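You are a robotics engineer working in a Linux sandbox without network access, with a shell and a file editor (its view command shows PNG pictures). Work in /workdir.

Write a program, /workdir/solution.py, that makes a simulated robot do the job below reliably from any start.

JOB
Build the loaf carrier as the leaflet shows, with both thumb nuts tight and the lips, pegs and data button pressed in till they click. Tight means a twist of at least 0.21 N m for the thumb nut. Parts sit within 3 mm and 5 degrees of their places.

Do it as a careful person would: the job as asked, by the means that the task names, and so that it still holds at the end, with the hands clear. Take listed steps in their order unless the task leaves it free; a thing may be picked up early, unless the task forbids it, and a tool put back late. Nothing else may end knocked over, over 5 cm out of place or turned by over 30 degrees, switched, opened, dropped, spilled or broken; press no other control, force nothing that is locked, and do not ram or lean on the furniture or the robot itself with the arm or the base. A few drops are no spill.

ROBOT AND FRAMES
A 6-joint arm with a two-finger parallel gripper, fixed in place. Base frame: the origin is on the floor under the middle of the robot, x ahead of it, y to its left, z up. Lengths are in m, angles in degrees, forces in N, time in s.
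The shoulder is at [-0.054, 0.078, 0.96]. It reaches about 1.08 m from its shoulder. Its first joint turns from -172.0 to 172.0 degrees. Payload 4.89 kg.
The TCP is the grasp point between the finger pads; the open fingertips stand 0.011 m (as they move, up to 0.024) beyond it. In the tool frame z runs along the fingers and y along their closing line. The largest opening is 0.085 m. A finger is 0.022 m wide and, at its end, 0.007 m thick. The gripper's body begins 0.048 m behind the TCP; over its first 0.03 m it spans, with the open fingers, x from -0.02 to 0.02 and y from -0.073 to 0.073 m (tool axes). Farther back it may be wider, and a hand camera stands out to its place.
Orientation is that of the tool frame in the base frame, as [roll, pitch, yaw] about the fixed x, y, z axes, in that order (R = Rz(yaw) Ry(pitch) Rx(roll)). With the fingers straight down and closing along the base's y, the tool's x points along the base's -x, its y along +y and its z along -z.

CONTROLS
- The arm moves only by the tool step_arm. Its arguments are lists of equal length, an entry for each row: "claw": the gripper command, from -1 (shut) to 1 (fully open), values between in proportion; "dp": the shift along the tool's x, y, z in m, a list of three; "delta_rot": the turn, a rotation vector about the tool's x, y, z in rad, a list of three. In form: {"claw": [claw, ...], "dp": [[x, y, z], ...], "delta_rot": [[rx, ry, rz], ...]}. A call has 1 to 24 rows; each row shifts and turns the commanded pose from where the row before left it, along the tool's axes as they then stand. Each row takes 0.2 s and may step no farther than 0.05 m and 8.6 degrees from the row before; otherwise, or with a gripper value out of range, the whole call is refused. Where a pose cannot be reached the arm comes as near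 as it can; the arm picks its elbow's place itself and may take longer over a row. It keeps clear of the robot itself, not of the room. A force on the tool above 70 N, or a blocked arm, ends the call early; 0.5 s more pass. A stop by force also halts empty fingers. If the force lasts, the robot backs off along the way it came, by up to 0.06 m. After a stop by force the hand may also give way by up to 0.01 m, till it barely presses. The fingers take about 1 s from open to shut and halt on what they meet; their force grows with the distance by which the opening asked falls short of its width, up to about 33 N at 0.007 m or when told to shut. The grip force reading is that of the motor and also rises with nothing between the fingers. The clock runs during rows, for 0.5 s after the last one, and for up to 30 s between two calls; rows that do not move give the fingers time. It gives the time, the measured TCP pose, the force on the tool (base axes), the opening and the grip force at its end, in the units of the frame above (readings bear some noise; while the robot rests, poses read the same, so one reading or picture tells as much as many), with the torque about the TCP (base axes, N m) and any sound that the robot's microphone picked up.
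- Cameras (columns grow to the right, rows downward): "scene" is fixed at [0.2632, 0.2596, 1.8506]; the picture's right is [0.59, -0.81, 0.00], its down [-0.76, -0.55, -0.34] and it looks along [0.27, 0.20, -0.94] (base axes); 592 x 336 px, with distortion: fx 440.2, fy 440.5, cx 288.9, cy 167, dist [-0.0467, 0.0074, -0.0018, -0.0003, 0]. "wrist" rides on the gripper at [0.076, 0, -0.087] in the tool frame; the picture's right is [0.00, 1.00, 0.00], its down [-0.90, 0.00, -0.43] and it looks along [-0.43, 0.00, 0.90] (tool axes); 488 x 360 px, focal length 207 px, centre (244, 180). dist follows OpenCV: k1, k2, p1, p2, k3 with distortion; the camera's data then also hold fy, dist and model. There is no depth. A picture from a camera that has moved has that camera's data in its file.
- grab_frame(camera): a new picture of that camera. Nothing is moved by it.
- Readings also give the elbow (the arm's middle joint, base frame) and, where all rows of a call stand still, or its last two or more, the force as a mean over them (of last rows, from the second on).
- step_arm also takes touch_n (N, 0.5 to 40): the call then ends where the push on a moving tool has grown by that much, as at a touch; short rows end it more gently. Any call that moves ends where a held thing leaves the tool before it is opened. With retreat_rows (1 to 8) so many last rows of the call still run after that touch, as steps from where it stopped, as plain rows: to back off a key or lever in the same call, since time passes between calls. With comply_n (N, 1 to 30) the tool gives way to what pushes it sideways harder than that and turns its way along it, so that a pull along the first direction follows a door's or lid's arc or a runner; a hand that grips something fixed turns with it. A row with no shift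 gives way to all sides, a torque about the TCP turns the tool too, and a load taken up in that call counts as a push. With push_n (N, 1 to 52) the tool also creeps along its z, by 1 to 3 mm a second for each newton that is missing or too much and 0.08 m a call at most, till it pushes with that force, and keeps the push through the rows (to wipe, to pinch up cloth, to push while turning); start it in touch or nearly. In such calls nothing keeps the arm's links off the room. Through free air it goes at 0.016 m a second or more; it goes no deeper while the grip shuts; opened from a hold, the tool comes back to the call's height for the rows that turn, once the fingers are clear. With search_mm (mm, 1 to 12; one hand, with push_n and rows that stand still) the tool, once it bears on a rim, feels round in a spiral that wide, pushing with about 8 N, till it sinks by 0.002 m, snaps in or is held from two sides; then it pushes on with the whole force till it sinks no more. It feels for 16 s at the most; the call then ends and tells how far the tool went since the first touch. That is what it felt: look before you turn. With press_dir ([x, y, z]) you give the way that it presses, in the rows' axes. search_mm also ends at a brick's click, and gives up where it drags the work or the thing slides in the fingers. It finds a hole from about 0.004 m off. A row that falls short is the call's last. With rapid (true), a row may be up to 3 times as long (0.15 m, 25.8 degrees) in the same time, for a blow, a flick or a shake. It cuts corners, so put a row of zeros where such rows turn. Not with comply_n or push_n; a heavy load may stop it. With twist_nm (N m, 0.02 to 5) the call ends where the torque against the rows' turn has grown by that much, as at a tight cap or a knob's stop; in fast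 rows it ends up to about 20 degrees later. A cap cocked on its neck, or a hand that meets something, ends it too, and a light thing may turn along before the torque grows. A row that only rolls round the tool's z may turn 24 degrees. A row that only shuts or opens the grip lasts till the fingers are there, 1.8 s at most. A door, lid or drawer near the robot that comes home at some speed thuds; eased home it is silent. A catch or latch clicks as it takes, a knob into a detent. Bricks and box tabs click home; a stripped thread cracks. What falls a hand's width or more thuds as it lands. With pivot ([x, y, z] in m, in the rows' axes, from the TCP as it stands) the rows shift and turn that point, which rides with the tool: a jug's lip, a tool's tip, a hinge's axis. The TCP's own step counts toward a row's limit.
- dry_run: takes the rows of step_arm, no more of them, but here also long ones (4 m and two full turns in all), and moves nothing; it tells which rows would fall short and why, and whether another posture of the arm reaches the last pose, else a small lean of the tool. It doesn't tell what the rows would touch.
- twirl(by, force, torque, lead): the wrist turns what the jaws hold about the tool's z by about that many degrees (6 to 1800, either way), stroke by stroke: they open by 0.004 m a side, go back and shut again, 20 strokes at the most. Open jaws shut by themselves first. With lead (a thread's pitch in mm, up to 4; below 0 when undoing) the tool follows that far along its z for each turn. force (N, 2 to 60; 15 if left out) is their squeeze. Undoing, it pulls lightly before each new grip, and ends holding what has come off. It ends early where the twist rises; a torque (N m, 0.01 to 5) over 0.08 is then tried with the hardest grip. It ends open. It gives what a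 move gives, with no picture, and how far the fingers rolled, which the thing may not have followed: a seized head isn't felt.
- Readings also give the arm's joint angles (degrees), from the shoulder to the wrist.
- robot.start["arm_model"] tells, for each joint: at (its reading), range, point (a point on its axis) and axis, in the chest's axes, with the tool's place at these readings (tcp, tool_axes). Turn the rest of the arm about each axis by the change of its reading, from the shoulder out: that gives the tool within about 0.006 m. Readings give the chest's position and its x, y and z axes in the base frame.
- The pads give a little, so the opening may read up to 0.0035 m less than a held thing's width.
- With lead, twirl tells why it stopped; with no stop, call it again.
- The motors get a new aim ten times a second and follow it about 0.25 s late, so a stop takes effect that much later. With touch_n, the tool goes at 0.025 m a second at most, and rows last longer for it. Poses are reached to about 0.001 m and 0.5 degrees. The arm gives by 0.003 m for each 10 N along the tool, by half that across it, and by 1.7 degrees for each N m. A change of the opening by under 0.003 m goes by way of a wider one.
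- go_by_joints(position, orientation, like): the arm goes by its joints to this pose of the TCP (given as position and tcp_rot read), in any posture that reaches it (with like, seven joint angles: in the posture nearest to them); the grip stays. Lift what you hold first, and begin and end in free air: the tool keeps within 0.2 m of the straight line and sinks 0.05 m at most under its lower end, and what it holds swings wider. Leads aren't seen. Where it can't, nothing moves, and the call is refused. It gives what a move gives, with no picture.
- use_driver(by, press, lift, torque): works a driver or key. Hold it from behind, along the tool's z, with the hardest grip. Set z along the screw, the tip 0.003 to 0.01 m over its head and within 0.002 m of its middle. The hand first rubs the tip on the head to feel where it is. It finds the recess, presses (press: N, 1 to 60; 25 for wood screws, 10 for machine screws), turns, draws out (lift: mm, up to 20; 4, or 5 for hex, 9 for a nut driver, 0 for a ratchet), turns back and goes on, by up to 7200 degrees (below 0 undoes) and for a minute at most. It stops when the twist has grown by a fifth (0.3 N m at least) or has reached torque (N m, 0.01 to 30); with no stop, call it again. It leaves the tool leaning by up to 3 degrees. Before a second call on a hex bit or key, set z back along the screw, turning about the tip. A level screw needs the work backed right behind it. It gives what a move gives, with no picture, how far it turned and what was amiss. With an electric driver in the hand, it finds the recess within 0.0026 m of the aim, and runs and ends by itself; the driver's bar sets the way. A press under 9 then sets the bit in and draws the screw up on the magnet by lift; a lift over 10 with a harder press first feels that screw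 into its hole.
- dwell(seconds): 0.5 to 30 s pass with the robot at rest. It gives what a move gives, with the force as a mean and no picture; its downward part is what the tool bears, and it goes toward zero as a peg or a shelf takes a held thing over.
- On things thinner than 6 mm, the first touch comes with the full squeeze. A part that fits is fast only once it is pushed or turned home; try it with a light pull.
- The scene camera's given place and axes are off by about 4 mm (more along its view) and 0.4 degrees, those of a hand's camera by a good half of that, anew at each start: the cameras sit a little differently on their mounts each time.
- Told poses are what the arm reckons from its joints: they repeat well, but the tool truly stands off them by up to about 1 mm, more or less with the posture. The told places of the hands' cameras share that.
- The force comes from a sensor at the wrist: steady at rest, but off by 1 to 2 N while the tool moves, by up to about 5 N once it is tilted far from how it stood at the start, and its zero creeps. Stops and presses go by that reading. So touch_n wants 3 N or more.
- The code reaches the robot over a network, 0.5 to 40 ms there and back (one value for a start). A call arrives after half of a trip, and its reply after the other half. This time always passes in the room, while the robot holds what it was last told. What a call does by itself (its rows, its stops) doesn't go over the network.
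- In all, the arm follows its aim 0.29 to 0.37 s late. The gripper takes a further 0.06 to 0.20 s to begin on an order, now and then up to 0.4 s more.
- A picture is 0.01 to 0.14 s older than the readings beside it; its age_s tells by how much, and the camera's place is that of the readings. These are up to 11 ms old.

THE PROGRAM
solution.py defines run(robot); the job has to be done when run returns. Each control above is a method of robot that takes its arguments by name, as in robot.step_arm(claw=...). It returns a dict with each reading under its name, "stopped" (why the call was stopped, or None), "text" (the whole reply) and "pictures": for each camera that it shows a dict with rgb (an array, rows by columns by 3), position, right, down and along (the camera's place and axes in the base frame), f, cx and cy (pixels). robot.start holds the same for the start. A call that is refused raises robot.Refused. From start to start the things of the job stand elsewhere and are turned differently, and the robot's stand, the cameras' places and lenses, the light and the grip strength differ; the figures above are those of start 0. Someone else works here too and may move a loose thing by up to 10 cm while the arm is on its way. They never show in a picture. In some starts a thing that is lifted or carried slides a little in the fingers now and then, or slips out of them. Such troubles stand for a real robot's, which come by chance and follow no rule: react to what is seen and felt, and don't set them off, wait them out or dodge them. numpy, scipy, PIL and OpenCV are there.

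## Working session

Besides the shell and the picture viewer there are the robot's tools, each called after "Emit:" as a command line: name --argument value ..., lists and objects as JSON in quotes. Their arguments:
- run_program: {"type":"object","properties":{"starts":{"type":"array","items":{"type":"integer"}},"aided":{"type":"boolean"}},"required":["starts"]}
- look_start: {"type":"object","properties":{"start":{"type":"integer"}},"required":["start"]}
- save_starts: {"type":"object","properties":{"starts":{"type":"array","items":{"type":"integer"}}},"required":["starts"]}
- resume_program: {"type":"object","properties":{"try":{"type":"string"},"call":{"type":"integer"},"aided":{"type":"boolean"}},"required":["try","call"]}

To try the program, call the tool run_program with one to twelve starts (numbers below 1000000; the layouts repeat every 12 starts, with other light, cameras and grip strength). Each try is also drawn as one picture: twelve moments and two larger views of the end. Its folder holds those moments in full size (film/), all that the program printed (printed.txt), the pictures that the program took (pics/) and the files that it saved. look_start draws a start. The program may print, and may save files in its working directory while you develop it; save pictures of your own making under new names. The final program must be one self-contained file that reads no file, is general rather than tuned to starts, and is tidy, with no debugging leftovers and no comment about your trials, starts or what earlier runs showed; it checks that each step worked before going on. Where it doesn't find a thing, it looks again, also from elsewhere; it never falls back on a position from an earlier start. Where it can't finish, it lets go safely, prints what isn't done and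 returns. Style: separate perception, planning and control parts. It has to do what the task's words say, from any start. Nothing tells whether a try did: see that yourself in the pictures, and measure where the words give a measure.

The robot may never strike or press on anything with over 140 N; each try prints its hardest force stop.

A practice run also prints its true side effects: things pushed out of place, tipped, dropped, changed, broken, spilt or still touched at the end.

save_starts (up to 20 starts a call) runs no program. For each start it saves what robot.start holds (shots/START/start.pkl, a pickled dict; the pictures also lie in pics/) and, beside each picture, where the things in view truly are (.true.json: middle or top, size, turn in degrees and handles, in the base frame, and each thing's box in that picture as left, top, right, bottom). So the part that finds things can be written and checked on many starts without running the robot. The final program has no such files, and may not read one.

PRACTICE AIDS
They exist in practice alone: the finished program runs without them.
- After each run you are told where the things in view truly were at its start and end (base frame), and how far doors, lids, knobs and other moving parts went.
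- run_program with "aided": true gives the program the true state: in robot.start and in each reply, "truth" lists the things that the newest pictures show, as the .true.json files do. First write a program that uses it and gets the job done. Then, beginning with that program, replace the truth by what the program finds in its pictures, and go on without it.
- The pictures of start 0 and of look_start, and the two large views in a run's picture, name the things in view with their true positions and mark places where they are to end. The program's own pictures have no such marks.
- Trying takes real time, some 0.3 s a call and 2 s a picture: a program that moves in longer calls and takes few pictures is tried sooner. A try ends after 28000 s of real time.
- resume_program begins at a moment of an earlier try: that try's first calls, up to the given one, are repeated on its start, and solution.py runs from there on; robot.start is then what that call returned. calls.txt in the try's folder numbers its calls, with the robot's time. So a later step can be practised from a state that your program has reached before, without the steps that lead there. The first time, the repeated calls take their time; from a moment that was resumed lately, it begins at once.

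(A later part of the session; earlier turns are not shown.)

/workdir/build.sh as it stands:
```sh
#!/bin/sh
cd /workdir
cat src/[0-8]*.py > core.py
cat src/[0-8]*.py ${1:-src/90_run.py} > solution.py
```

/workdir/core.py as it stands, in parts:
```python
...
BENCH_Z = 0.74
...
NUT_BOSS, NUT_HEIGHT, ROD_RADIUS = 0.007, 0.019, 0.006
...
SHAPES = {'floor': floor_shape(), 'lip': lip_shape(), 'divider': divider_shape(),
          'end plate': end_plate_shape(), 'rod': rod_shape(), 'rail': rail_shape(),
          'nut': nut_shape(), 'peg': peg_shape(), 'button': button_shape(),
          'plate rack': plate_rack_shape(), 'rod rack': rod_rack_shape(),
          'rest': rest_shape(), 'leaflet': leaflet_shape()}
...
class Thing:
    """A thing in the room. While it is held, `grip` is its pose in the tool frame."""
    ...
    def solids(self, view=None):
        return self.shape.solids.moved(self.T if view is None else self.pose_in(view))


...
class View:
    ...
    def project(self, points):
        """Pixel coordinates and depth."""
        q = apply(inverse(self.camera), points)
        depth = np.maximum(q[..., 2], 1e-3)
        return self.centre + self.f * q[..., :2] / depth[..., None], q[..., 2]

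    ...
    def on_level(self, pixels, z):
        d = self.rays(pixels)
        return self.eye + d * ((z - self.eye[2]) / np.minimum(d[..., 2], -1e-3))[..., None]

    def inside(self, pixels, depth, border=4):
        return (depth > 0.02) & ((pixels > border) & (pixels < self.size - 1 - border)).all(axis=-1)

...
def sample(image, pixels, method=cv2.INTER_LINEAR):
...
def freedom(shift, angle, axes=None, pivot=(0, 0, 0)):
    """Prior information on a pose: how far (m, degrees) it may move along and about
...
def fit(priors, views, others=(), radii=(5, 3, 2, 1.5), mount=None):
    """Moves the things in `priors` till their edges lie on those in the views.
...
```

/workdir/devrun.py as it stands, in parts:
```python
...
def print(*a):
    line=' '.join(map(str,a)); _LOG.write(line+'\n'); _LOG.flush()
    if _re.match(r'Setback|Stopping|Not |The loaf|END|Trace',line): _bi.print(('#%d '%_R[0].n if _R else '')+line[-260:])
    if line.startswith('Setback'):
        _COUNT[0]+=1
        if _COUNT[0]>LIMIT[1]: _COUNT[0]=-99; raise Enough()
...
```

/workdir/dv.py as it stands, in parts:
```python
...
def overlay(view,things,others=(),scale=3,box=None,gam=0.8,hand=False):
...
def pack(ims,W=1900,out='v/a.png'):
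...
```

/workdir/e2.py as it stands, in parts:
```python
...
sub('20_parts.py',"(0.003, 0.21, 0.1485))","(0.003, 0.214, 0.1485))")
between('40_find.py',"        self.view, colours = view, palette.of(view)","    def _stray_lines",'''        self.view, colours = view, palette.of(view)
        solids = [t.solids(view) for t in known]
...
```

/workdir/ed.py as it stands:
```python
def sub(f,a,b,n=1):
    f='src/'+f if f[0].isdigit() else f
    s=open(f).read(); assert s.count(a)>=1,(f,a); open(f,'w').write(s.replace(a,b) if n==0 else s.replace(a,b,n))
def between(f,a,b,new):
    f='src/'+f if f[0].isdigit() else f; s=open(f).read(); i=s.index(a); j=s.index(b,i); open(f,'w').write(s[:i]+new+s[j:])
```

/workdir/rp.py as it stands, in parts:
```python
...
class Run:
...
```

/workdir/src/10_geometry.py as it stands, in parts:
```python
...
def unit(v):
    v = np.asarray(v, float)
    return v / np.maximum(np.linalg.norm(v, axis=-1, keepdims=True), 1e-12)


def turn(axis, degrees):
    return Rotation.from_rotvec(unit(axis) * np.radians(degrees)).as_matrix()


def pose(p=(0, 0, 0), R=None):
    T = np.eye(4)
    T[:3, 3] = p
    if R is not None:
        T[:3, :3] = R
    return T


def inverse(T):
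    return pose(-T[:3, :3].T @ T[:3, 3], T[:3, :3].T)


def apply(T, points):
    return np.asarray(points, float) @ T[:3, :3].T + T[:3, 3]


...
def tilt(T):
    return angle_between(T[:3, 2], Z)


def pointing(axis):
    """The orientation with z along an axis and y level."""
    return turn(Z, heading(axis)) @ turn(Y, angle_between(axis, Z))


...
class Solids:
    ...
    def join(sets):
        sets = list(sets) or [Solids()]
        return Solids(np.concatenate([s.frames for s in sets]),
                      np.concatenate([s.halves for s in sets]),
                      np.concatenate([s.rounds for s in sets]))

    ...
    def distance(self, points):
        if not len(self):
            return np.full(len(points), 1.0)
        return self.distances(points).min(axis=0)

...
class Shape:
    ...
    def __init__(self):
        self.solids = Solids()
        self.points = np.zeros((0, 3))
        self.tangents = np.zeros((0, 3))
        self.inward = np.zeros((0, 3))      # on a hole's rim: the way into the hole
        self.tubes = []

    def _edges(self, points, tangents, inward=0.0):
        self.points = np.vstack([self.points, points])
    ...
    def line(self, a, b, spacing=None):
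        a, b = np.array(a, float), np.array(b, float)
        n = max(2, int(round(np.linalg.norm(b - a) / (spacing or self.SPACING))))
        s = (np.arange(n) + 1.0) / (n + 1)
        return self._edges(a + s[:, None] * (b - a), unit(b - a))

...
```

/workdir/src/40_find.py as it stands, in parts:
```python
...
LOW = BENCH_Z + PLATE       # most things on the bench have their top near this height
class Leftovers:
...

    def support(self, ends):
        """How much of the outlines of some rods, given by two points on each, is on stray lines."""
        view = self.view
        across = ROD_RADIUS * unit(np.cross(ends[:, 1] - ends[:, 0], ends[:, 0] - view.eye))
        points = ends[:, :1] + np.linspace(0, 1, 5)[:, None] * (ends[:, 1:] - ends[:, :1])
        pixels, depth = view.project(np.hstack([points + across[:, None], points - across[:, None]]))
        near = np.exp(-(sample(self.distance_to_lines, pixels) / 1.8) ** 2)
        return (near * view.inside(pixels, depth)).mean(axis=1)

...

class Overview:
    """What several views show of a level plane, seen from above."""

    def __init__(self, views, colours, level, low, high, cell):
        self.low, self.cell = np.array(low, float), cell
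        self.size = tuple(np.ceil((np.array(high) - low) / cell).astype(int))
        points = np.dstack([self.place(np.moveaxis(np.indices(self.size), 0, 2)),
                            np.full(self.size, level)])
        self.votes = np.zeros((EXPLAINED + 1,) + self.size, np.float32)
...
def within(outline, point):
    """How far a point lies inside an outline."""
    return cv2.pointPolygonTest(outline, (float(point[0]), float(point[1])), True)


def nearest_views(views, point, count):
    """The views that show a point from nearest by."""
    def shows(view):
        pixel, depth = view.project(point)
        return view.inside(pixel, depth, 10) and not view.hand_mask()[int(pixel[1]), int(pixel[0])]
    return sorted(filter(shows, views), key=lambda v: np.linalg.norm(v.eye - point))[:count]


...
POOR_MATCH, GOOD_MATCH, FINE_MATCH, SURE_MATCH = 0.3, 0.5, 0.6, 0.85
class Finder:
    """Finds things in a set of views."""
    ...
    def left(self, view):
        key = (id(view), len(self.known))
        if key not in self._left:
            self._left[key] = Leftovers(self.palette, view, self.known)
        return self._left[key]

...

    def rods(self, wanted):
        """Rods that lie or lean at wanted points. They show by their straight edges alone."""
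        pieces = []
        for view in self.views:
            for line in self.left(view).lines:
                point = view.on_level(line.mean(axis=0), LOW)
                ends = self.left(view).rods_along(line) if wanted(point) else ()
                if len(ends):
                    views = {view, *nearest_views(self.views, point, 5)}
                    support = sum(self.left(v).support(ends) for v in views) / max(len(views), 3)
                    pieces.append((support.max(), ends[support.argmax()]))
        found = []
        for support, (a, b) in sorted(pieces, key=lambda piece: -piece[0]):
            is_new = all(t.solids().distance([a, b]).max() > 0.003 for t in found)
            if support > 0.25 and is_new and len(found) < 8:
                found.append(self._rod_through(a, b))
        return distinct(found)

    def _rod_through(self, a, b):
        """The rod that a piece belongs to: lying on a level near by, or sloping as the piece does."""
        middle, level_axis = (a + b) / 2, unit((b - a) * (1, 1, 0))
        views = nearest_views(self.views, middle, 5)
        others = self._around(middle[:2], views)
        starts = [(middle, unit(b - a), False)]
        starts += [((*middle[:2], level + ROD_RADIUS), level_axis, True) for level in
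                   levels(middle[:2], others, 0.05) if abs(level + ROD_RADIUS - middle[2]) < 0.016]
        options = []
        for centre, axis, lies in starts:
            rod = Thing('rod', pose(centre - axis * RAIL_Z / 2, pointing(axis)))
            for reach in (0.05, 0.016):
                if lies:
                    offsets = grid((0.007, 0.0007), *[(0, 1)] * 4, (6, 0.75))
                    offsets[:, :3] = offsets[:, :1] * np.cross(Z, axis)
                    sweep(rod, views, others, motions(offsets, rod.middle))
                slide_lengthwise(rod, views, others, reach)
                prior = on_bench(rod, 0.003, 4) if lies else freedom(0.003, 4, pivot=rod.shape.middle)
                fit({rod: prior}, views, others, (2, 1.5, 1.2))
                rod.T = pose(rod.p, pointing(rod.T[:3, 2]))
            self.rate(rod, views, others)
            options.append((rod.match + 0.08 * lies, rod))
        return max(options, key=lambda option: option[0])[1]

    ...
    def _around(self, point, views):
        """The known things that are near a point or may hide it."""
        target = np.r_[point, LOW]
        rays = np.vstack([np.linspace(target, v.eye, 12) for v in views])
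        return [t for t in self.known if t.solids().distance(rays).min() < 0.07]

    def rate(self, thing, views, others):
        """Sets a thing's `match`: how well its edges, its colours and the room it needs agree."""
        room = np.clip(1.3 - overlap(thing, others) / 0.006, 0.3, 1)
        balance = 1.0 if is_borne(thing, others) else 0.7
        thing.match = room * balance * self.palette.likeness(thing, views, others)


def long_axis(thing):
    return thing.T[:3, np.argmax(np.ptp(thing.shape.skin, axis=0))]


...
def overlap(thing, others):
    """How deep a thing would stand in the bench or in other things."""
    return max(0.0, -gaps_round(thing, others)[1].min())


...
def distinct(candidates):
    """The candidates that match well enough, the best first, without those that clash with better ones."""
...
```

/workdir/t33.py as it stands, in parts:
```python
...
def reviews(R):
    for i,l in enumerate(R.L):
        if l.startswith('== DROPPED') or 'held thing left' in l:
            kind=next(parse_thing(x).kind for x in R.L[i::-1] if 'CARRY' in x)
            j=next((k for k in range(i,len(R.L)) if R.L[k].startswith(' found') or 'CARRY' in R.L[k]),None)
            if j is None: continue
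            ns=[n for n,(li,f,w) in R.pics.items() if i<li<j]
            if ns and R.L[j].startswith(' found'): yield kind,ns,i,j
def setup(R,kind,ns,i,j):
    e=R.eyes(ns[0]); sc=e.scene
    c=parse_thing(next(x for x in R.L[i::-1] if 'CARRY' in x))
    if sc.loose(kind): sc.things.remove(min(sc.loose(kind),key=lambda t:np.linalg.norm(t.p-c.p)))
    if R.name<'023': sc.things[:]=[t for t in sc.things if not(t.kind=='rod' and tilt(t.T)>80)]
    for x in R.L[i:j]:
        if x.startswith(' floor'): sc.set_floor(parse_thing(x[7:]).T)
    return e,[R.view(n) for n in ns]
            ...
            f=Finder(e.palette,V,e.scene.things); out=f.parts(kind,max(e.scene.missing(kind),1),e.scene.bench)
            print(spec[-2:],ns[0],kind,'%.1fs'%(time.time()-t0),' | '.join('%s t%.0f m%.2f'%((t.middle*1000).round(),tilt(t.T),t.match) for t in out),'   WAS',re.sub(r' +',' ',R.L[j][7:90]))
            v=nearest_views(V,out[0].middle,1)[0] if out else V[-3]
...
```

```bash
cd /workdir && for d in runs/01[5-9]_* runs/02[0-3]_*; do [ -f $d/log.txt ] && awk -v d=$d '/CARRY/{c=$0} /held thing left|has slipped out|slipped/{print d, substr(c,1,70), "::", substr($0,1,90)}' $d/log.txt; done | cut -c1-200 | head -50
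```

```text
runs/020_start22 == t264 #142 CARRY end plate [609.3 810.7 744. ] [-0.  -0.   0.2] m0.0 ::   #160 t308 step_16  [461.7 770.1 971. ] [179.8, 44.8, -179.6] F[-2.3, -1.4, -2.2] T[0.11,
runs/020_start22 == t264 #142 CARRY end plate [609.3 810.7 744. ] [-0.  -0.   0.2] m0.0 :: Setback: a part has slipped in the fingers.
runs/021_start13 == t1153 #493 CARRY peg [ 814.  -152.9  750. ] [  3.6  90.  -86.1] m0. ::   #501 t1165 step_24  [ 815.6 -189.4  984.3] [179.9, -44.8, 89.9] F[-1.3, 1.1, 1.5] T[-0.1
runs/021_start13 == t1153 #493 CARRY peg [ 814.  -152.9  750. ] [  3.6  90.  -86.1] m0. :: Setback: a part has slipped in the fingers.
runs/022_start12 == t72 #35 CARRY lip [519.7 298.4 740.4] [  0.    0.  -15.5] m0.85 ->  :: Setback: a part has slipped in the fingers.
runs/022_start12 == t214 #119 CARRY divider [490.  729.9 755.8] [ 0. -0. -0.] m0.75 ->  :: Setback: a part has slipped in the fingers.
runs/022_start12 == t932 #491 CARRY rod [614.8  21.9 756. ] [-0.   0.   0.1] m0.65 -> f :: Setback: a part has slipped in the fingers.
runs/022_start12 == t971 #513 CARRY rod [614.8  80.  756. ] [-0.   0.   0.1] m0.64 -> f :: Setback: a part has slipped in the fingers.
runs/022_start15 == t70 #35 CARRY lip [ 578.5 -127.6  740.1] [ 0.   0.  51.7] m0.87 ->  :: Setback: a part has slipped in the fingers.
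runs/022_start15 == t350 #190 CARRY divider [539.5 679.6 755.9] [ 0.  -0.   0.1] m0.79  :: Setback: a part has slipped in the fingers.
runs/022_start15 == t538 #298 CARRY rod [664.8 -28.1 756. ] [0. 0. 0.] m0.76 -> floor c :: Setback: a part has slipped in the fingers.
runs/022_start15 == t576 #320 CARRY rod [665.2  30.1 756. ] [-0.  0.  0.] m0.71 -> floo :: Setback: a part has slipped in the fingers.
runs/022_start15 == t1241 #680 CARRY nut [447.4  49.5 739.4] [ 0.  -0.  -4.8] m0.82 ->  :: Setback: a part has slipped in the fingers.
runs/022_start15 == t1324 #724 CARRY nut [742.6 150.3 751.9] [ -0.   65.3 -60.9] m0.56  ::   #729 t1338 step_1  [759.2 115.6 773.5] [-155.5, -55.4, 79.9] F[0.6, -4.2, -0.5] T[0.23, 
runs/022_start15 == t1366 #743 CARRY nut [757.8 151.2 750.2] [  0.   64.8 -54.3] m0.59  ::   #756 t1395 step_6  [775.6 124.6 914.7] [179.9, -49.7, 114.9] F[0.7, -1.8, -0.9] T[0.19, 
runs/022_start15 == t1366 #743 CARRY nut [757.8 151.2 750.2] [  0.   64.8 -54.3] m0.59  :: Setback: a part has slipped in the fingers.
runs/022_start19 == t68 #35 CARRY lip [ 528.7 -129.5  740.3] [-0.   0.  85.6] m0.91 ->  :: Setback: a part has slipped in the fingers.
runs/022_start19 == t176 #100 CARRY divider [489.7 679.2 755.9] [ 0.   0.  -0.1] m0.77  :: Setback: a part has slipped in the fingers.
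runs/022_start19 == t314 #172 CARRY divider [536.3 531.9 743.9] [ 90.    0.  -11.5] m0. ::   #177 t326 step_1  [529.5 492.2 773.9] [180.0, -0.1, -131.2] F[0.0, 0.3, -0.1] T[-0.03, 0
runs/022_start19 == t340 #185 CARRY divider [534.4 534.1 743.9] [-90.   -0.  168.6] m0. ::   #192 t361 step_1  [526.7 492.1 774.1] [-180.0, -0.1, 48.7] F[0.5, -0.1, 2.0] T[-0.01, 0.
runs/022_start19 == t738 #365 CARRY rod [614.9  29.  756. ] [-0.  -0.   0.2] m0.62 -> f :: Setback: a part has slipped in the fingers.
runs/022_start19 == t777 #387 CARRY rod [615.1 -28.7 756.1] [-0.   0.   0.2] m0.52 -> f :: Setback: a part has slipped in the fingers.
runs/022_start19 == t924 #473 CARRY button [770.5 342.  746.9] [ 0. -0.  0.] m0.77 -> r :: Setback: a part has slipped in the fingers.
runs/022_start19 == t959 #491 CARRY rod [746.1 249.4 745.4] [169.2 -90.  105.6] m0.68 - ::   #500 t982 step_24  [667.5  -6.5 940.3] [157.0, 55.3, 144.2] F[-1.3, 1.4, 2.3] T[-0.12, 0
runs/022_start19 == t959 #491 CARRY rod [746.1 249.4 745.4] [169.2 -90.  105.6] m0.68 - :: Setback: a part has slipped in the fingers.
runs/022_start23 == t266 #124 CARRY lip [464.4 475.7 739.6] [-0.   0.  -2.9] m0.83 -> f :: Setback: a part has slipped in the fingers.
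runs/022_start23 == t352 #178 CARRY nut [522.1 230.7 754. ] [ 0.   7.1 70.9] m0.69 -> b :: Setback: a part has slipped in the fingers.
runs/022_start23 == t429 #223 CARRY divider [440.2 729.7 756. ] [ 0.  -0.  -0.1] m0.82  :: Setback: a part has slipped in the fingers.
runs/022_start23 == t651 #342 CARRY rod [565.6  21.8 756. ] [-0. -0.  0.] m0.76 -> floo :: Setback: a part has slipped in the fingers.
runs/022_start23 == t688 #364 CARRY rod [565.6  79.7 756. ] [-0. -0.  0.] m0.73 -> floo :: Setback: a part has slipped in the fingers.
runs/022_start23 == t1437 #769 CARRY button [382.3 -44.  746.7] [-0.  0. -0.] m0.77 ->  :: Setback: a part has slipped in the fingers.
runs/023_start17 == t214 #114 CARRY divider [491.  808.5 756. ] [ 0.  -0.   0.2] m0.78  ::   #123 t232 step_24  [546.5 685.5 903.4] [-178.5, -4.4, -71.5] F[0.1, -0.4, 0.2] T[0.05, -
runs/023_start17 == t214 #114 CARRY divider [491.  808.5 756. ] [ 0.  -0.   0.2] m0.78  :: Setback: a part has slipped in the fingers.
runs/023_start19 == t538 #311 CARRY nut [715.7  58.9 740. ] [0. 0. 0.] m0.72 -> floor c ::   #319 t552 step_23  [712.9 121.4 983.8] [-179.6, 0.0, -176.4] F[0.0, 1.1, 0.0] T[-0.06, 0
runs/023_start19 == t538 #311 CARRY nut [715.7  58.9 740. ] [0. 0. 0.] m0.72 -> floor c :: Setback: a part has slipped in the fingers.
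runs/023_start22 == t205 #109 CARRY divider [439.6 810.6 756. ] [ 0.  -0.   0.6] m0.72  ::   #118 t222 step_24  [483.3 731.2 930.7] [-178.6, -3.5, -43.8] F[0.9, -0.6, 0.4] T[0.05, 0
runs/023_start22 == t205 #109 CARRY divider [439.6 810.6 756. ] [ 0.  -0.   0.6] m0.72  :: Setback: a part has slipped in the fingers.
runs/023_start22 == t455 #243 CARRY rod [625.7  22.8 756. ] [-0.  -0.   0.2] m0.66 -> f ::   #251 t469 step_20  [ 642.9  132.8 1055.1] [-179.6, -0.2, 176.9] F[-0.2, 1.1, -0.8] T[-0.
runs/023_start22 == t455 #243 CARRY rod [625.7  22.8 756. ] [-0.  -0.   0.2] m0.66 -> f :: Setback: a part has slipped in the fingers.
runs/023_start22 == t1134 #469 CARRY peg [641.  -67.  749.8] [-32.6  90.    0. ] m0.68  ::   #483 t1157 step_2  [476.9 146.9 813.1] [-179.8, 44.6, 150.1] F[-2.6, -0.9, -0.9] T[0.01,
runs/023_start22 == t1134 #469 CARRY peg [641.  -67.  749.8] [-32.6  90.    0. ] m0.68  :: Setback: a part has slipped in the fingers.
```

```bash
cd /workdir && cat src/75_hand.py
```

```text
# ======================================================================
# Control, part 2: fitting a held part by feel
# ======================================================================

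GIVE = 3000.0           # N/m; how the arm gives along the tool
PROBES = {'peg': (7, 20), 'button': (7, 20), 'rail': (8, 14), 'end plate': (7, 12, 17)}
ON_THREAD = 0.0105      # a nut that stands lower than this is past the end of its rod
RAIL_BLOCKED = 0.33     # N m about the TCP when one end of the rail bears on a tie rod
PAST_THREAD = 0.112     # an end plate that stands lower than this is on the plain part of its rod


def pecks(pitch, count):
    """Offsets on a honeycomb, nearest first; the first coordinate is the less certain one."""
    points = [(i + j / 2, 0.866 * j) for i in range(-5, 6) for j in range(-3, 4)]
    return pitch * np.array(sorted(points, key=lambda p: np.hypot(p[0] / 1.5, p[1]))[:count])


class Fitter:
    """Brings a held part down to its seat; `seat` is the tool's pose once it is there."""

    def __init__(self, arm, thing, seat, entry):
        self.arm, self.thing, self.seat, self.entry = arm, thing, seat, entry
        self.goal = seat @ thing.grip
        self.slack = 0.0025 if thing.kind == 'rail' else 0.004
        self.hindered = False

    @property
    def height(self):
        return self.arm.tool[2, 3] - self.seat[2, 3]

    def _trouble(self, what):
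        return Trouble(f'the {self.thing.kind} {what}', self.goal[:3, 3])

    def lower(self, height, force, step=0.002):
        """Goes down to a height over the seat, or till it pushes with a force."""
        return self.arm.straight(self.arm.level_with(self.seat[2, 3] + height), step, touch_n=force)

    def push(self, height=0.0, step=0.002):
        """Pushes down with rising forces. Tells whether the part has got to a height."""
        for force in PROBES.get(self.thing.kind, (7, 10)):
            self.lower(height - 0.003 - force / GIVE, force, step)
            if self.height < height + self.slack:
                return True
        self.hindered = True
        return False

    def work_in(self, height=0.0, step=0.002):
        """Pushes down to a height, feeling round for the hole wherever the part bears on a rim."""
        last = np.inf
        while not self.push(height, step):
            if self.height > last - 0.002:
                raise self._trouble('does not go in')
            last = self.height
            self.arm.search()

    def peck(self, starts, attempt):
        """Makes an attempt from one pose after the other, till one of them works."""
        arm = self.arm
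        for i, start in enumerate(starts):
            if i:
                arm.straight(arm.level_with(start[2, 3]), 0.006)
                arm.straight(start)
            if attempt():
                return
        raise self._trouble('does not go in')

    def line_up(self, tool):
        self.arm.straight(tool, 0.004, touch_n=7)
        if self.arm.tool[2, 3] > tool[2, 3] + 0.003:
            raise self._trouble('meets something too early')
        self.arm.settle(tool)

    def set_down(self):
        """Stands the part on a flat surface."""
        self.line_up(shifted(self.seat, 0.01 * Z))
        self.lower(-0.012, 4)

    def stow(self):
        """Puts the part in a slot of its rack, pushing only if it does not go in freely."""
        self.line_up(shifted(self.seat, (self.entry + 0.005) * Z))
        if self.lower(0.0, 4) and self.height > 0.002:
            self.work_in()

    def insert(self):
        kind = self.thing.kind
        if kind == 'rail':
            self.thread_rail()
        else:
            self.line_up(shifted(self.seat, (self.entry + 0.005) * Z))
        if kind == 'nut':
            across = unit(self.arm.aim[:3, 0] * (1, 1, 0))
            self.peck([shifted(self.arm.aim, a * across + b * np.cross(Z, across))
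                       for a, b in pecks(0.0012, 9)], self.roll_on)
        elif self.entry == TIE_TOP:
            self.thread_plate()
        else:
            self.work_in()

    def click(self):
        """Presses ever harder till the part clicks. Tells whether it has."""
        for force in (15, 25, 33):
            if 'snap' not in self.arm.heard:
                self.lower(-0.003 - force / GIVE, force)
        return 'snap' in self.arm.heard

    def roll_on(self):
        """Rolls a nut, pushing lightly, till it sinks to where the thread takes it."""
        arm = self.arm
        self.lower(0.003, 4)
        axis = apply(arm.aim, self.thing.grip[:3, 3])
        arm.run([turned(arm.aim, Z, -8 * k, axis) for k in range(1, 12)], push_n=5)
        return self.height < ON_THREAD

    def thread_plate(self):
        """Puts an end plate over its tie rod, slides it down and swings it on to the dowel."""
        self.work_in(PAST_THREAD)
        self.work_in(DOWEL_HEIGHT + 0.01, 0.005)
        rod, start = apply(self.goal, (FENCE_X, 0, 0)), self.arm.level_with(self.seat[2, 3] + 0.02)
        self.peck([turned(start, Z, swing, rod) for swing in (0, 0.8, -0.8, 1.6, -1.6, 2.6, -2.6)],
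                  lambda: self.push() or (self.height < DOWEL_HEIGHT - 0.003 and self.rock(rod)))

    def rock(self, pivot):
        """Rocks a part that sticks, pushing on. Tells whether it has got to its seat."""
        arm = self.arm
        rows = [turned(arm.aim, axis, angle, pivot) for axis in self.goal[:3, :3].T[::-1]
                for angle in (0.7, 0.7, -0.7, -0.7, 0)]
        arm.run(rows, push_n=12, press_dir=(-arm.aim[2, :3]).tolist())
        return self.height < self.slack

    def thread_rail(self):
        """Puts the rail over the tie rods, one end after the other. An end that bears on
        its rod shows as a torque, long before the force is large enough to be felt."""
        arm, across, along = self.arm, self.goal[:3, 0], self.goal[:3, 1]
        end = apply(self.goal, (0, END_Y, 0))

        def slanted(tool, drop):
            return turned(tool, across, np.degrees(drop / (2 * END_Y)), end + self.entry * Z)

        def sinks(pose_at):
            free, start = arm.torque @ across, arm.aim
            for depth in (0.003, 0.005, 0.007, 0.009):
                arm.run([pose_at(start, depth)])
                if abs(arm.torque @ across - free) > RAIL_BLOCKED:
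                    return False
            return True

        self.line_up(slanted(shifted(self.seat, (self.entry + 0.003) * Z), -0.009))
        self.peck([shifted(arm.aim, a * across + b * along) for a, b in pecks(0.0009, 23)],
                  lambda: sinks(lambda tool, depth: shifted(tool, -depth * Z)))
        self.peck([shifted(turned(arm.aim, Z, np.degrees(a / (2 * END_Y)), end), 0.4 * b * along)
                   for a, b in pecks(0.0009, 23)], lambda: sinks(slanted))


# ======================================================================
# Control, part 3: taking, carrying and fastening parts
# ======================================================================

TIGHT = 0.3             # N m
NUT_OPENING = 0.048


class Hand:
    """Moves about the scene and works on it, checking each step."""

    def __init__(self, arm, eyes, planner, scene):
        self.arm, self.eyes, self.planner, self.scene = arm, eyes, planner, scene
        self.load = self.grip = self.site = None
        self.tries = 0

    def space(self, opening=None):
        return self.planner.space(self.arm.opening if opening is None else opening, self.load)

    def go(self, goal, opening=None):
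        """Goes to a pose round all that is known, opening or shutting empty fingers meanwhile."""
        arm, space = self.arm, self.space(opening)
        if opening is not None and space.clearance(arm.aim, 0.005) < 0.004:
            self.rise()
        path = space.route(arm.aim, goal)
        if path is None:
            self.rise()
            path = space.route(arm.aim, goal)
        if path is None:
            raise Trouble('there is no free way')
        if opening is not None:
            arm.order_opening(opening)
        if arm.follow(path):
            raise Trouble('the arm was stopped on its way', arm.tool[:3, 3])
        arm.resync()

    def rise(self, by=0.05, step=0.012):
        self.arm.straight(self.space().climb(self.arm.aim, by)[-1], step, rest=1)

    def back_off(self):
        self.arm.aim = self.arm.tool
        self.arm.straight(backed(self.arm.aim), 0.012, rest=2)

    def close_on(self, tool, width, name, slack=0.003):
        """Comes in along the fingers and shuts them on something of a given width."""
        arm, opening = self.arm, self.arm.opening
        arm.straight(backed(tool, 0.034))
        arm.straight(tool, 0.005, touch_n=8)
        fault = 'out of reach or blocked' if gap(arm.tool, tool)[0] > 0.003 else None
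        if not fault:
            arm.set_opening(0.0)
            fault = None if -0.004 < arm.opening - width < slack else 'not between the fingers'
        if fault:
            arm.set_opening(opening)
            self.back_off()
            raise Trouble(f'the {name} is {fault}', tool[:3, 3])

    # ---- carrying -------------------------------------------------------

    def carry(self, move):
        self.take(move.thing, move.pick, move.hold)
        self.deliver(move.site)

    def take(self, thing, pick, hold):
        arm, eyes = self.arm, self.eyes
        thing.T = thing.T @ pick.spin
        relative = inverse(thing.T) @ pick.tool
        self.go(backed(pick.tool), pick.opening)
        view = eyes.look()
        if eyes.shows(view, thing) and eyes.track(thing, [view]) < thing.doubt:
            thing.doubt -= 0.15
            raise Trouble(f'the {thing.kind} does not look as expected', thing.middle)
        thing.failed.add(id(hold))
        skew = angle_between(relative[:3, 1], hold.tool[:3, 1])
        self.close_on(thing.T @ relative, hold.width, thing.kind, 0.003 + 0.0006 * skew)
        thing.grip = aligned(inverse(arm.tool) @ thing.T, hold)
        self.load, self.grip, self.site, self.tries = thing, Grip(thing, self.scene.things), None, 0
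        arm.held = min(hold.width, arm.opening)
        arm.straight(shifted(arm.aim, PULL_OUT * Z), 0.006, rest=2)
        for _ in range(4):
            if arm.opening > hold.width + 0.002:        # still held askew by its slot
                self.grip.touched = True
                self.rise(0.01, 0.003)
        self.grip.update(eyes.look())

    def deliver(self, site):
        """Puts the held part on one of a site's goals and lets it go."""
        arm, thing, self.site = self.arm, self.load, site
        drop = self.hover(site)
        goal = frame_of(site) @ drop.goal @ drop.spin
        fitter = Fitter(arm, thing, goal @ inverse(thing.grip), site.entry)
        mounting, arm.heard, clicked = site.base is self.scene.floor, '', False
        try:
            (fitter.insert if mounting else fitter.stow if site.entry else fitter.set_down)()
            if mounting and thing.kind in SNAPS:
                clicked = fitter.click()
                if not clicked and not self.tries and fitter.height < 0.001:
                    raise Trouble(f'the {thing.kind} does not click', goal[:3, 3])
            elif fitter.hindered:
                self.check_grip(goal)
        except Trouble:
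            arm.held, self.grip.touched = None, True
            arm.straight(arm.level_with(fitter.seat[2, 3] + site.entry + HOVER), 0.008)
            raise
        self.let_go(goal)
        if mounting:
            self.scene.mount(thing, drop.goal, clicked)
        if mounting and thing.kind == 'nut':
            return self.tighten(thing)
        self.back_off()
        if mounting:
            self.check_seat(thing)
        elif self.eyes.track(thing, [self.eyes.look()]) < GOOD_MATCH:
            raise Trouble(f'the {thing.kind} is not seen as it was put', thing.middle)

    def way_down(self, site):
        """How the part, as it is held now, can be put on one of a site's goals; or None."""
        return self.planner.drop(self.load, self.load.grip, self.arm.opening, site, slack=0.002)

    def hover(self, site):
        """Holds the part over its goal, and looks at both till they are as expected."""
        thing, eyes = self.load, self.eyes
        for _ in range(4):
            drop = self.way_down(site)
            if drop is None:
                raise Trouble(f'the {thing.kind} cannot be put down as it is held')

            def over():
                seat = frame_of(site) @ drop.goal @ drop.spin @ inverse(thing.grip)
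                return shifted(seat, (site.entry + HOVER) * Z)

            self.go(over())
            view = eyes.look()
            self.grip.update(view)
            if site.base is self.scene.floor:
                self.check_floor(view, thing.shape.solids.moved(site.base.T @ drop.goal))
            distance, angle = gap(over(), self.arm.tool)
            if distance < 0.006 and angle < 3:
                return drop
        raise Trouble(f'the {thing.kind} keeps moving in the fingers')

    def let_go(self, at):
        self.arm.set_opening(self.arm.opening + 2 * RELEASE)
        self.arm.aim = self.arm.tool
        self.load.T, self.load.grip, self.load.failed = at, None, set()
        self.load = None

    def put_down(self, point):
        """Lowers the part as it is held over a point of the bench, and lets go at the touch."""
        arm, thing = self.arm, self.load
        R = turn(Z, heading(point - self.planner.chain.base[:2]) - heading(-arm.aim[:3, 0]))
        R = R @ arm.aim[:3, :3]
        low = thing.shape.extent(R @ thing.grip[:3, :3])[0][2] + (R @ thing.grip[:3, 3])[2]
        self.go(pose((*point, BENCH_Z + 0.06 - min(low, -0.03)), R))
        arm.straight(arm.level_with(BENCH_Z), 0.004, touch_n=4)
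        self.let_go(arm.tool @ thing.grip)
        self.back_off()
        raise Trouble(f'the {thing.kind} has been put down unsteadily', thing.middle)

    def take_stock(self):
        """After a setback: finds out whether the part is still held, and strikes it off if not."""
        arm = self.arm
        if self.load:
            arm.held = None
            arm.run([arm.aim] * 3)
            if arm.opening > 0.004:
                arm.held = arm.opening
            else:
                self.scene.things.remove(self.load)
                self.load = None
        arm.resync()

    # ---- checking and fastening -----------------------------------------

    def check_grip(self, goal):
        """Makes sure that the held part has gone in, and has not just slid in the fingers."""
        self.grip.touched = True
        self.grip.update(self.eyes.look())
        distance, angle = gap(self.arm.tool @ self.load.grip, goal)
        if distance > 0.006 or angle > 5:
            raise Trouble(f'the {self.load.kind} has slid in the fingers', goal[:3, 3])

    def check_floor(self, view, focus=None):
        match = self.eyes.track_floor([view], focus=focus)
        if match is not None and match < FLOOR_MATCH:
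            raise Trouble('the floor is not where it was', self.scene.floor.p)

    def height_of(self, thing):
        """How far a mounted part stands over its seat."""
        view = self.eyes.look()
        self.check_floor(view)
        height = self.eyes.height(thing, [view])
        if height is None:
            raise Trouble(f'the {thing.kind} is not seen in its place', thing.middle)
        return height

    def check_seat(self, thing):
        if self.height_of(thing) > SEATED and thing.kind not in SNAPS:
            thing.fast = False

    def fasten(self, thing):
        if thing.kind == 'nut':
            above = self.planner.over_nut(shifted(thing.T, 0.007 * Z))
            self.go(backed(above), NUT_OPENING)
            self.tighten(thing)
        else:
            self.press(thing)

    def press(self, thing):
        """Presses a part home with the shut fingertips. If it will not go, it counts as loose."""
        arm = self.arm
        top = apply(thing.T, (0, 0, thing.shape.skin[:, 2].max()))
        tool = self.planner.reach_for(top + 0.008 * Z, 0.0, 0.0, (0, 15, 30), without=[thing])
        if tool is None:
            raise Trouble(f'the {thing.kind} cannot be pressed')
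        self.go(shifted(tool, 0.03 * Z), 0.0)
        arm.heard, force = '', 38 if thing.kind in SNAPS else 12
        arm.straight(shifted(tool, -(0.011 + force / GIVE) * Z), 0.003, touch_n=force)
        arm.straight(shifted(tool, 0.04 * Z), rest=2)
        height = self.height_of(thing)
        thing.fast = 'snap' in arm.heard or height < (SEATED / 2 if thing.kind in SNAPS else SEATED)
        if not thing.fast:
            thing.place, thing.T = None, shifted(thing.T, height * Z)

    def tighten(self, nut):
        """Screws a nut down from its rod's end till the twist rises and it sits on the rail."""
        arm, tight = self.arm, False
        arm.set_opening(NUT_OPENING)
        try:
            for _ in range(8):
                height = self.height_of(nut)
                if tight and height < SEATED:
                    nut.fast = True
                    return
                tool = self.planner.over_nut(shifted(nut.T, height * Z), heading(-arm.aim[:3, 0]))
                if gap(arm.tool, tool)[0] > 0.01 and arm.straight(backed(tool, 0.004), 0.005, touch_n=8):
                    break
                arm.settle(tool)
                if tight:
                    arm.twirl(-270, 2 * TIGHT)
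                tight = arm.twirl(1800, TIGHT)
            raise Trouble('the nut does not get tight', nut.middle)
        finally:
            last_joint = np.degrees(self.planner.chain.joints(arm.aim)[0][0, 5])
            arm.straight(turned(backed(arm.aim), Z, 0.15 * last_joint), rest=1)

    def rake(self, stroke):
        """Draws a part along with the shut fingertips. Tells whether it may have been met."""
        arm = self.arm
        self.go(shifted(stroke.tool, 0.03 * Z), 0.0)
        touched = arm.straight(shifted(stroke.tool, -0.005 * bool(stroke.force) * Z), 0.002, touch_n=4)
        if touched or not stroke.force:
            arm.straight(shifted(arm.aim, -stroke.force / GIVE * Z), 0.002)
            arm.straight(shifted(arm.aim, stroke.shift), 0.003, touch_n=20)
        arm.straight(shifted(arm.aim, 0.03 * Z), 0.005, rest=1)
        return bool(touched) or not stroke.force

    def pull_floor(self, drag):
        """Takes the floor by a tie rod and slides it over the bench."""
        arm, floor = self.arm, self.scene.floor
        tool = self.planner.pull(self.scene, drag.rod, drag.shift)
        if tool is None:
            raise Trouble('the tie rod cannot be taken')
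        relative = inverse(floor.T) @ tool
        self.go(backed(tool), ROD_OPENING)
        self.check_floor(self.eyes.look())
        self.close_on(floor.T @ relative, 0.008, 'tie rod')
        before = arm.tool[:3, 3]
        arm.straight(shifted(arm.aim, drag.shift), 0.004, touch_n=35)
        *_, after = dragged(floor.T, drag.rod, (arm.tool[:3, 3] - before) * (1, 1, 0))
        self.scene.set_floor(after)
        arm.set_opening(ROD_OPENING)
        self.back_off()
```

```bash
cd /workdir && cp -r src src_bak6 && cat > /tmp/e1.py <<'EOF'
from ed import *
sub('10_geometry.py', """        self.tubes = []

    def _edges""", """        self.tubes, self.lines = [], []

    def _edges""")
sub('10_geometry.py', """        a, b = np.array(a, float), np.array(b, float)
        n = max(2,""", """        a, b = np.array(a, float), np.array(b, float)
        self.lines.append((a, b))
        n = max(2,""")
between('40_find.py', "    def support(self, ends):", "class Overview:", '''    def on_lines(self, points, blur):
        """How well some points fall on stray lines, from 0 to 1 for each."""
        pixels, depth = self.view.project(points)
        near = np.exp(-(sample(self.distance_to_lines, pixels) / blur) ** 2)
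        return near * self.view.inside(pixels, depth)

    def support(self, ends, radius):
        """How much of the outlines of some round bars, given by their ends, is on stray lines."""
        across = radius * unit(np.cross(ends[:, 1] - ends[:, 0], ends[:, 0] - self.view.eye))
        points = ends[:, :1] + np.linspace(0, 1, 5)[:, None] * (ends[:, 1:] - ends[:, :1])
        return self.on_lines(np.hstack([points + across[:, None], points - across[:, None]]), 1.8).mean(axis=1)

    def bars_along(self, line, radius):
        """The round bars, at all heights and slopes, of which a line could be an edge."""
        heights = np.arange(BENCH_Z + radius, BENCH_Z + 0.14, 0.003)
        a, b = (self.view.on_level(pixel, heights) for pixel in line)
        ends = np.stack(np.broadcast_arrays(a[:, None], b[None]), 2).reshape(-1, 2, 3)
        length = np.linalg.norm(ends[:, 1] - ends[:, 0], axis=1)
        ends = ends[(length > 0.025) & (length < 0.135)]
        across = radius * unit(np.cross(ends[:, 1] - ends[:, 0], ends[:, 0] - self.view.eye))
        return np.vstack([ends + across[:, None], ends - across[:, None]]) if radius else ends


''')
between('40_find.py', "    def rods(self, wanted):", "    def _rod_through(self", '''    def _bars(self, wanted, radius):
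        """The bars at wanted points that several views agree on, as pairs of ends; the best first.
        With no radius they are the edges of something."""
        bars = []
        for view in self.views:
            for line in self.left(view).lines:
                point = view.on_level(line.mean(axis=0), LOW)
                ends = self.left(view).bars_along(line, radius) if wanted(point) else ()
                if len(ends):
                    views = {view, *nearest_views(self.views, point, 5)}
                    support = sum(self.left(v).support(ends, radius) for v in views) / max(len(views), 3)
                    bars.append((support.max(), ends[support.argmax()]))
        return [ends for support, ends in sorted(bars, key=lambda bar: -bar[0])
                if support > (0.25 if radius else 0.45)]

    def rods(self, wanted):
        """Rods that lie or lean at wanted points. They show by their straight edges alone."""
        found = []
        for a, b in self._bars(wanted, ROD_RADIUS):
            if len(found) < 8 and all(t.solids().distance([a, b]).max() > 0.003 for t in found):
                found.append(self._rod_through(a, b))
        return distinct(found)

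    def by_edges(self, kind, wanted):
        """Flat-sided parts at wanted points, however they lean and whatever they lie on."""
        found, tried = [], []
        for a, b in self._bars(wanted, 0.0):
            is_new = all(np.linalg.norm(np.cross([a - c, b - c], unit(d - c)), axis=1).max() > 0.004
                         for c, d in tried)
            explained = any(t.match > FINE_MATCH and t.solids().distance([a, b]).max() < 0.004 for t in found)
            if is_new and not explained and len(tried) < 8:
                tried.append((a, b))
                found.append(self._part_along(kind, a, b))
        return distinct(found)

    def _part_along(self, kind, a, b):
        """The part that has one of its edges along a line and the others on stray lines too."""
        views = nearest_views(self.views, (a + b) / 2, 5)
        others, shape = self._around((a + b)[:2] / 2, views), SHAPES[kind]
        poses = poses_along(shape, a, b)
        corners = np.unique(np.reshape(shape.lines, (-1, 3)), axis=0)
        poses = poses[(corners @ poses[:, 2, :3].T + poses[:, 2, 3]).min(axis=0) > BENCH_Z - 0.006]
        if not len(poses) or not views:
            return None
        points = np.array([c + s * (d - c) for c, d in shape.lines for n in [np.linalg.norm(d - c) // 0.02 + 1]
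                           for s in (np.arange(n) + 0.5) / n])
        points = points @ poses[:, :3, :3].transpose(0, 2, 1) + poses[:, None, :3, 3]
        merit = sum(self.left(v).on_lines(points, 3.0).mean(axis=1) for v in views)
        options = []
        for T in poses[np.argsort(-merit)[:300]]:
            thing = Thing(kind, T)
            if len(options) < 6 and all(np.abs(t.solids().distance(apply(T, corners))).max() > 0.008 for t in options) \\
                    and overlap(thing, others) < 0.008:
                options.append(thing)
        for thing in options:
            fit({thing: freedom(0.005, 6, pivot=shape.middle)}, views, others, (4, 3, 2, 1.5))
            self.rate(thing, views, others)
        return max(options, key=lambda t: t.match, default=None)

''')
sub('40_find.py', '''def long_axis(thing):''', '''def poses_along(shape, a, b):
    """The poses of a shape in which one of its edges runs through two points."""
    poses, rolls = [], np.array([pose(R=turn(Z, roll)) for roll in range(0, 360, 4)])
    for edge in shape.lines:
        spare = np.linalg.norm(edge[1] - edge[0]) - np.linalg.norm(b - a)
        for (c, d), slide in itertools.product((edge, edge[::-1]), np.arange(min(spare, 0) / 2, spare + 0.004, 0.004)):
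            poses.append(pose(a, pointing(b - a)) @ rolls @ inverse(pose(c + slide * unit(d - c), pointing(d - c))))
    return np.reshape(poses, (-1, 4, 4))


def long_axis(thing):''')
EOF
python3 /tmp/e1.py && ./build.sh devrun.py && cat > t34.py <<'EOF'
# by_edges on post-drop reviews
from t33 import *
ims=[]
for spec in sys.argv[2:]:
    R=Run(spec)
    for kind,ns,i,j in reviews(R):
        if kind not in sys.argv[1].split(','): continue
        e,V=setup(R,kind,ns,i,j); t0=time.time()
        f=Finder(e.palette,V,e.scene.things); out=f.by_edges(kind,lambda p: within(e.scene.bench,p)>0.012)
        print(spec[-3:],ns[0],kind,'%.1fs'%(time.time()-t0),' | '.join('%s t%.0f m%.2f'%((t.middle*1000).round(),tilt(t.T),t.match) for t in out),'   WAS',re.sub(r' +',' ',R.L[j][7:90]))
        v=nearest_views(V,out[0].middle,1)[0] if out else V[-3]
        im=overlay(v,out[:1],e.scene.things,scale=1)
        for a,b in f.left(v).lines: cv2.line(im,tuple(a.astype(int)),tuple(b.astype(int)),(0,0,255),1)
        ims.append(im)
pack(ims,W=1970)
EOF
python3 t34.py "lip,divider,end plate" 028_start101 028_start109 028_start110 028_start112 028_start114 028_start116 028_start117 028_start118 023_start22
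```

```text
Traceback (most recent call last):
  File "/workdir/t34.py", line 9, in <module>
    f=Finder(e.palette,V,e.scene.things); out=f.by_edges(kind,lambda p: within(e.scene.bench,p)>0.012)
                                              ~~~~~~~~~~^^^^^^^^^^^^^^^^^^^^^^^^^^^^^^^^^^^^^^^^^^^^^^
  File "/workdir/core.py", line 1194, in by_edges
    explained = any(t.match > FINE_MATCH and t.solids().distance([a, b]).max() < 0.004 for t in found)
  File "/workdir/core.py", line 1194, in <genexpr>
    explained = any(t.match > FINE_MATCH and t.solids().distance([a, b]).max() < 0.004 for t in found)
                    ^^^^^^^
AttributeError: 'NoneType' object has no attribute 'match'
```

```bash
cd /workdir && python3 - <<'EOF'
from ed import *
sub('40_find.py',"""                found.append(self._part_along(kind, a, b))
        return distinct(found)""","""                found = distinct(found + [self._part_along(kind, a, b)])
        return found""")
EOF
./build.sh devrun.py; python3 t34.py "lip,divider,end plate" 028_start101 028_start109 028_start110 028_start112 028_start114 028_start116 028_start117 028_start118 023_start22
```

```text
101 125 divider 3.9s [500. 712. 797.] t1 m0.81    WAS  (2.0s)
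101 225 end plate 7.8s [658. 295. 822.] t8 m0.43    WAS  (21.7s)
109 59 lip 3.3s [654. 452. 747.] t177 m0.89    WAS lip [654.8 452. 739.1] [-0. -0. 1.9] m0.89 (2.5s)
109 224 end plate 7.3s     WAS  (31.9s)
110 134 divider 3.4s     WAS divider [520.2 655.8 745.8] [90. -0. -8.3] m0.62 (1.8s)
112 57 lip 2.3s [633. 500. 748.] t1 m0.93 | [925. 126. 749.] t45 m0.46    WAS lip [633.4 500.2 739.8] [ 0. -0. 53.9] m0.92 (2.0s)
114 55 lip 2.6s [648. 530. 746.] t91 m0.83    WAS lip [655.4 528.1 746.4] [-13.2 -90. 0. ] m0.80 (2.7s)
114 297 divider 3.6s [698. 678. 756.] t91 m0.73    WAS divider [667. 681.9 756.1] [ 91.1 -15.5 83.3] m0.73 (19.4s)
116 308 end plate 7.9s [915. 354. 817.] t92 m0.38    WAS end plate [583.3 800.2 763.9] [ 90. 0. -89.5] m0.51 | peg [479.4 256.5 749.9] [
116 450 end plate 4.0s [833. -62. 747.] t90 m0.92    WAS end plate [887.3 -80.4 746.8] [-90. 0. 71.] m0.93 (2.4s)
117 138 end plate 6.8s [593. 363. 797.] t0 m0.85    WAS end plate [593.1 362.9 738.6] [0. 0. 1.4] m0.85 (9.2s)
118 104 divider 4.0s [565. 464. 777.] t89 m0.74    WAS divider [562.4 495.6 777.2] [90. 0. 5.5] m0.73 (3.0s)
118 285 end plate 7.7s [610. 730. 812.] t0 m0.46    WAS end plate [611.9 730. 744. ] [ 0. 0. -0.] m0.74
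t22 121 divider 2.7s [446. 796. 798.] t1 m0.73    WAS divider [446.1 796.5 766.8] [ 1.2 -0.1 -8.6] m0.73 (5.7s)
```

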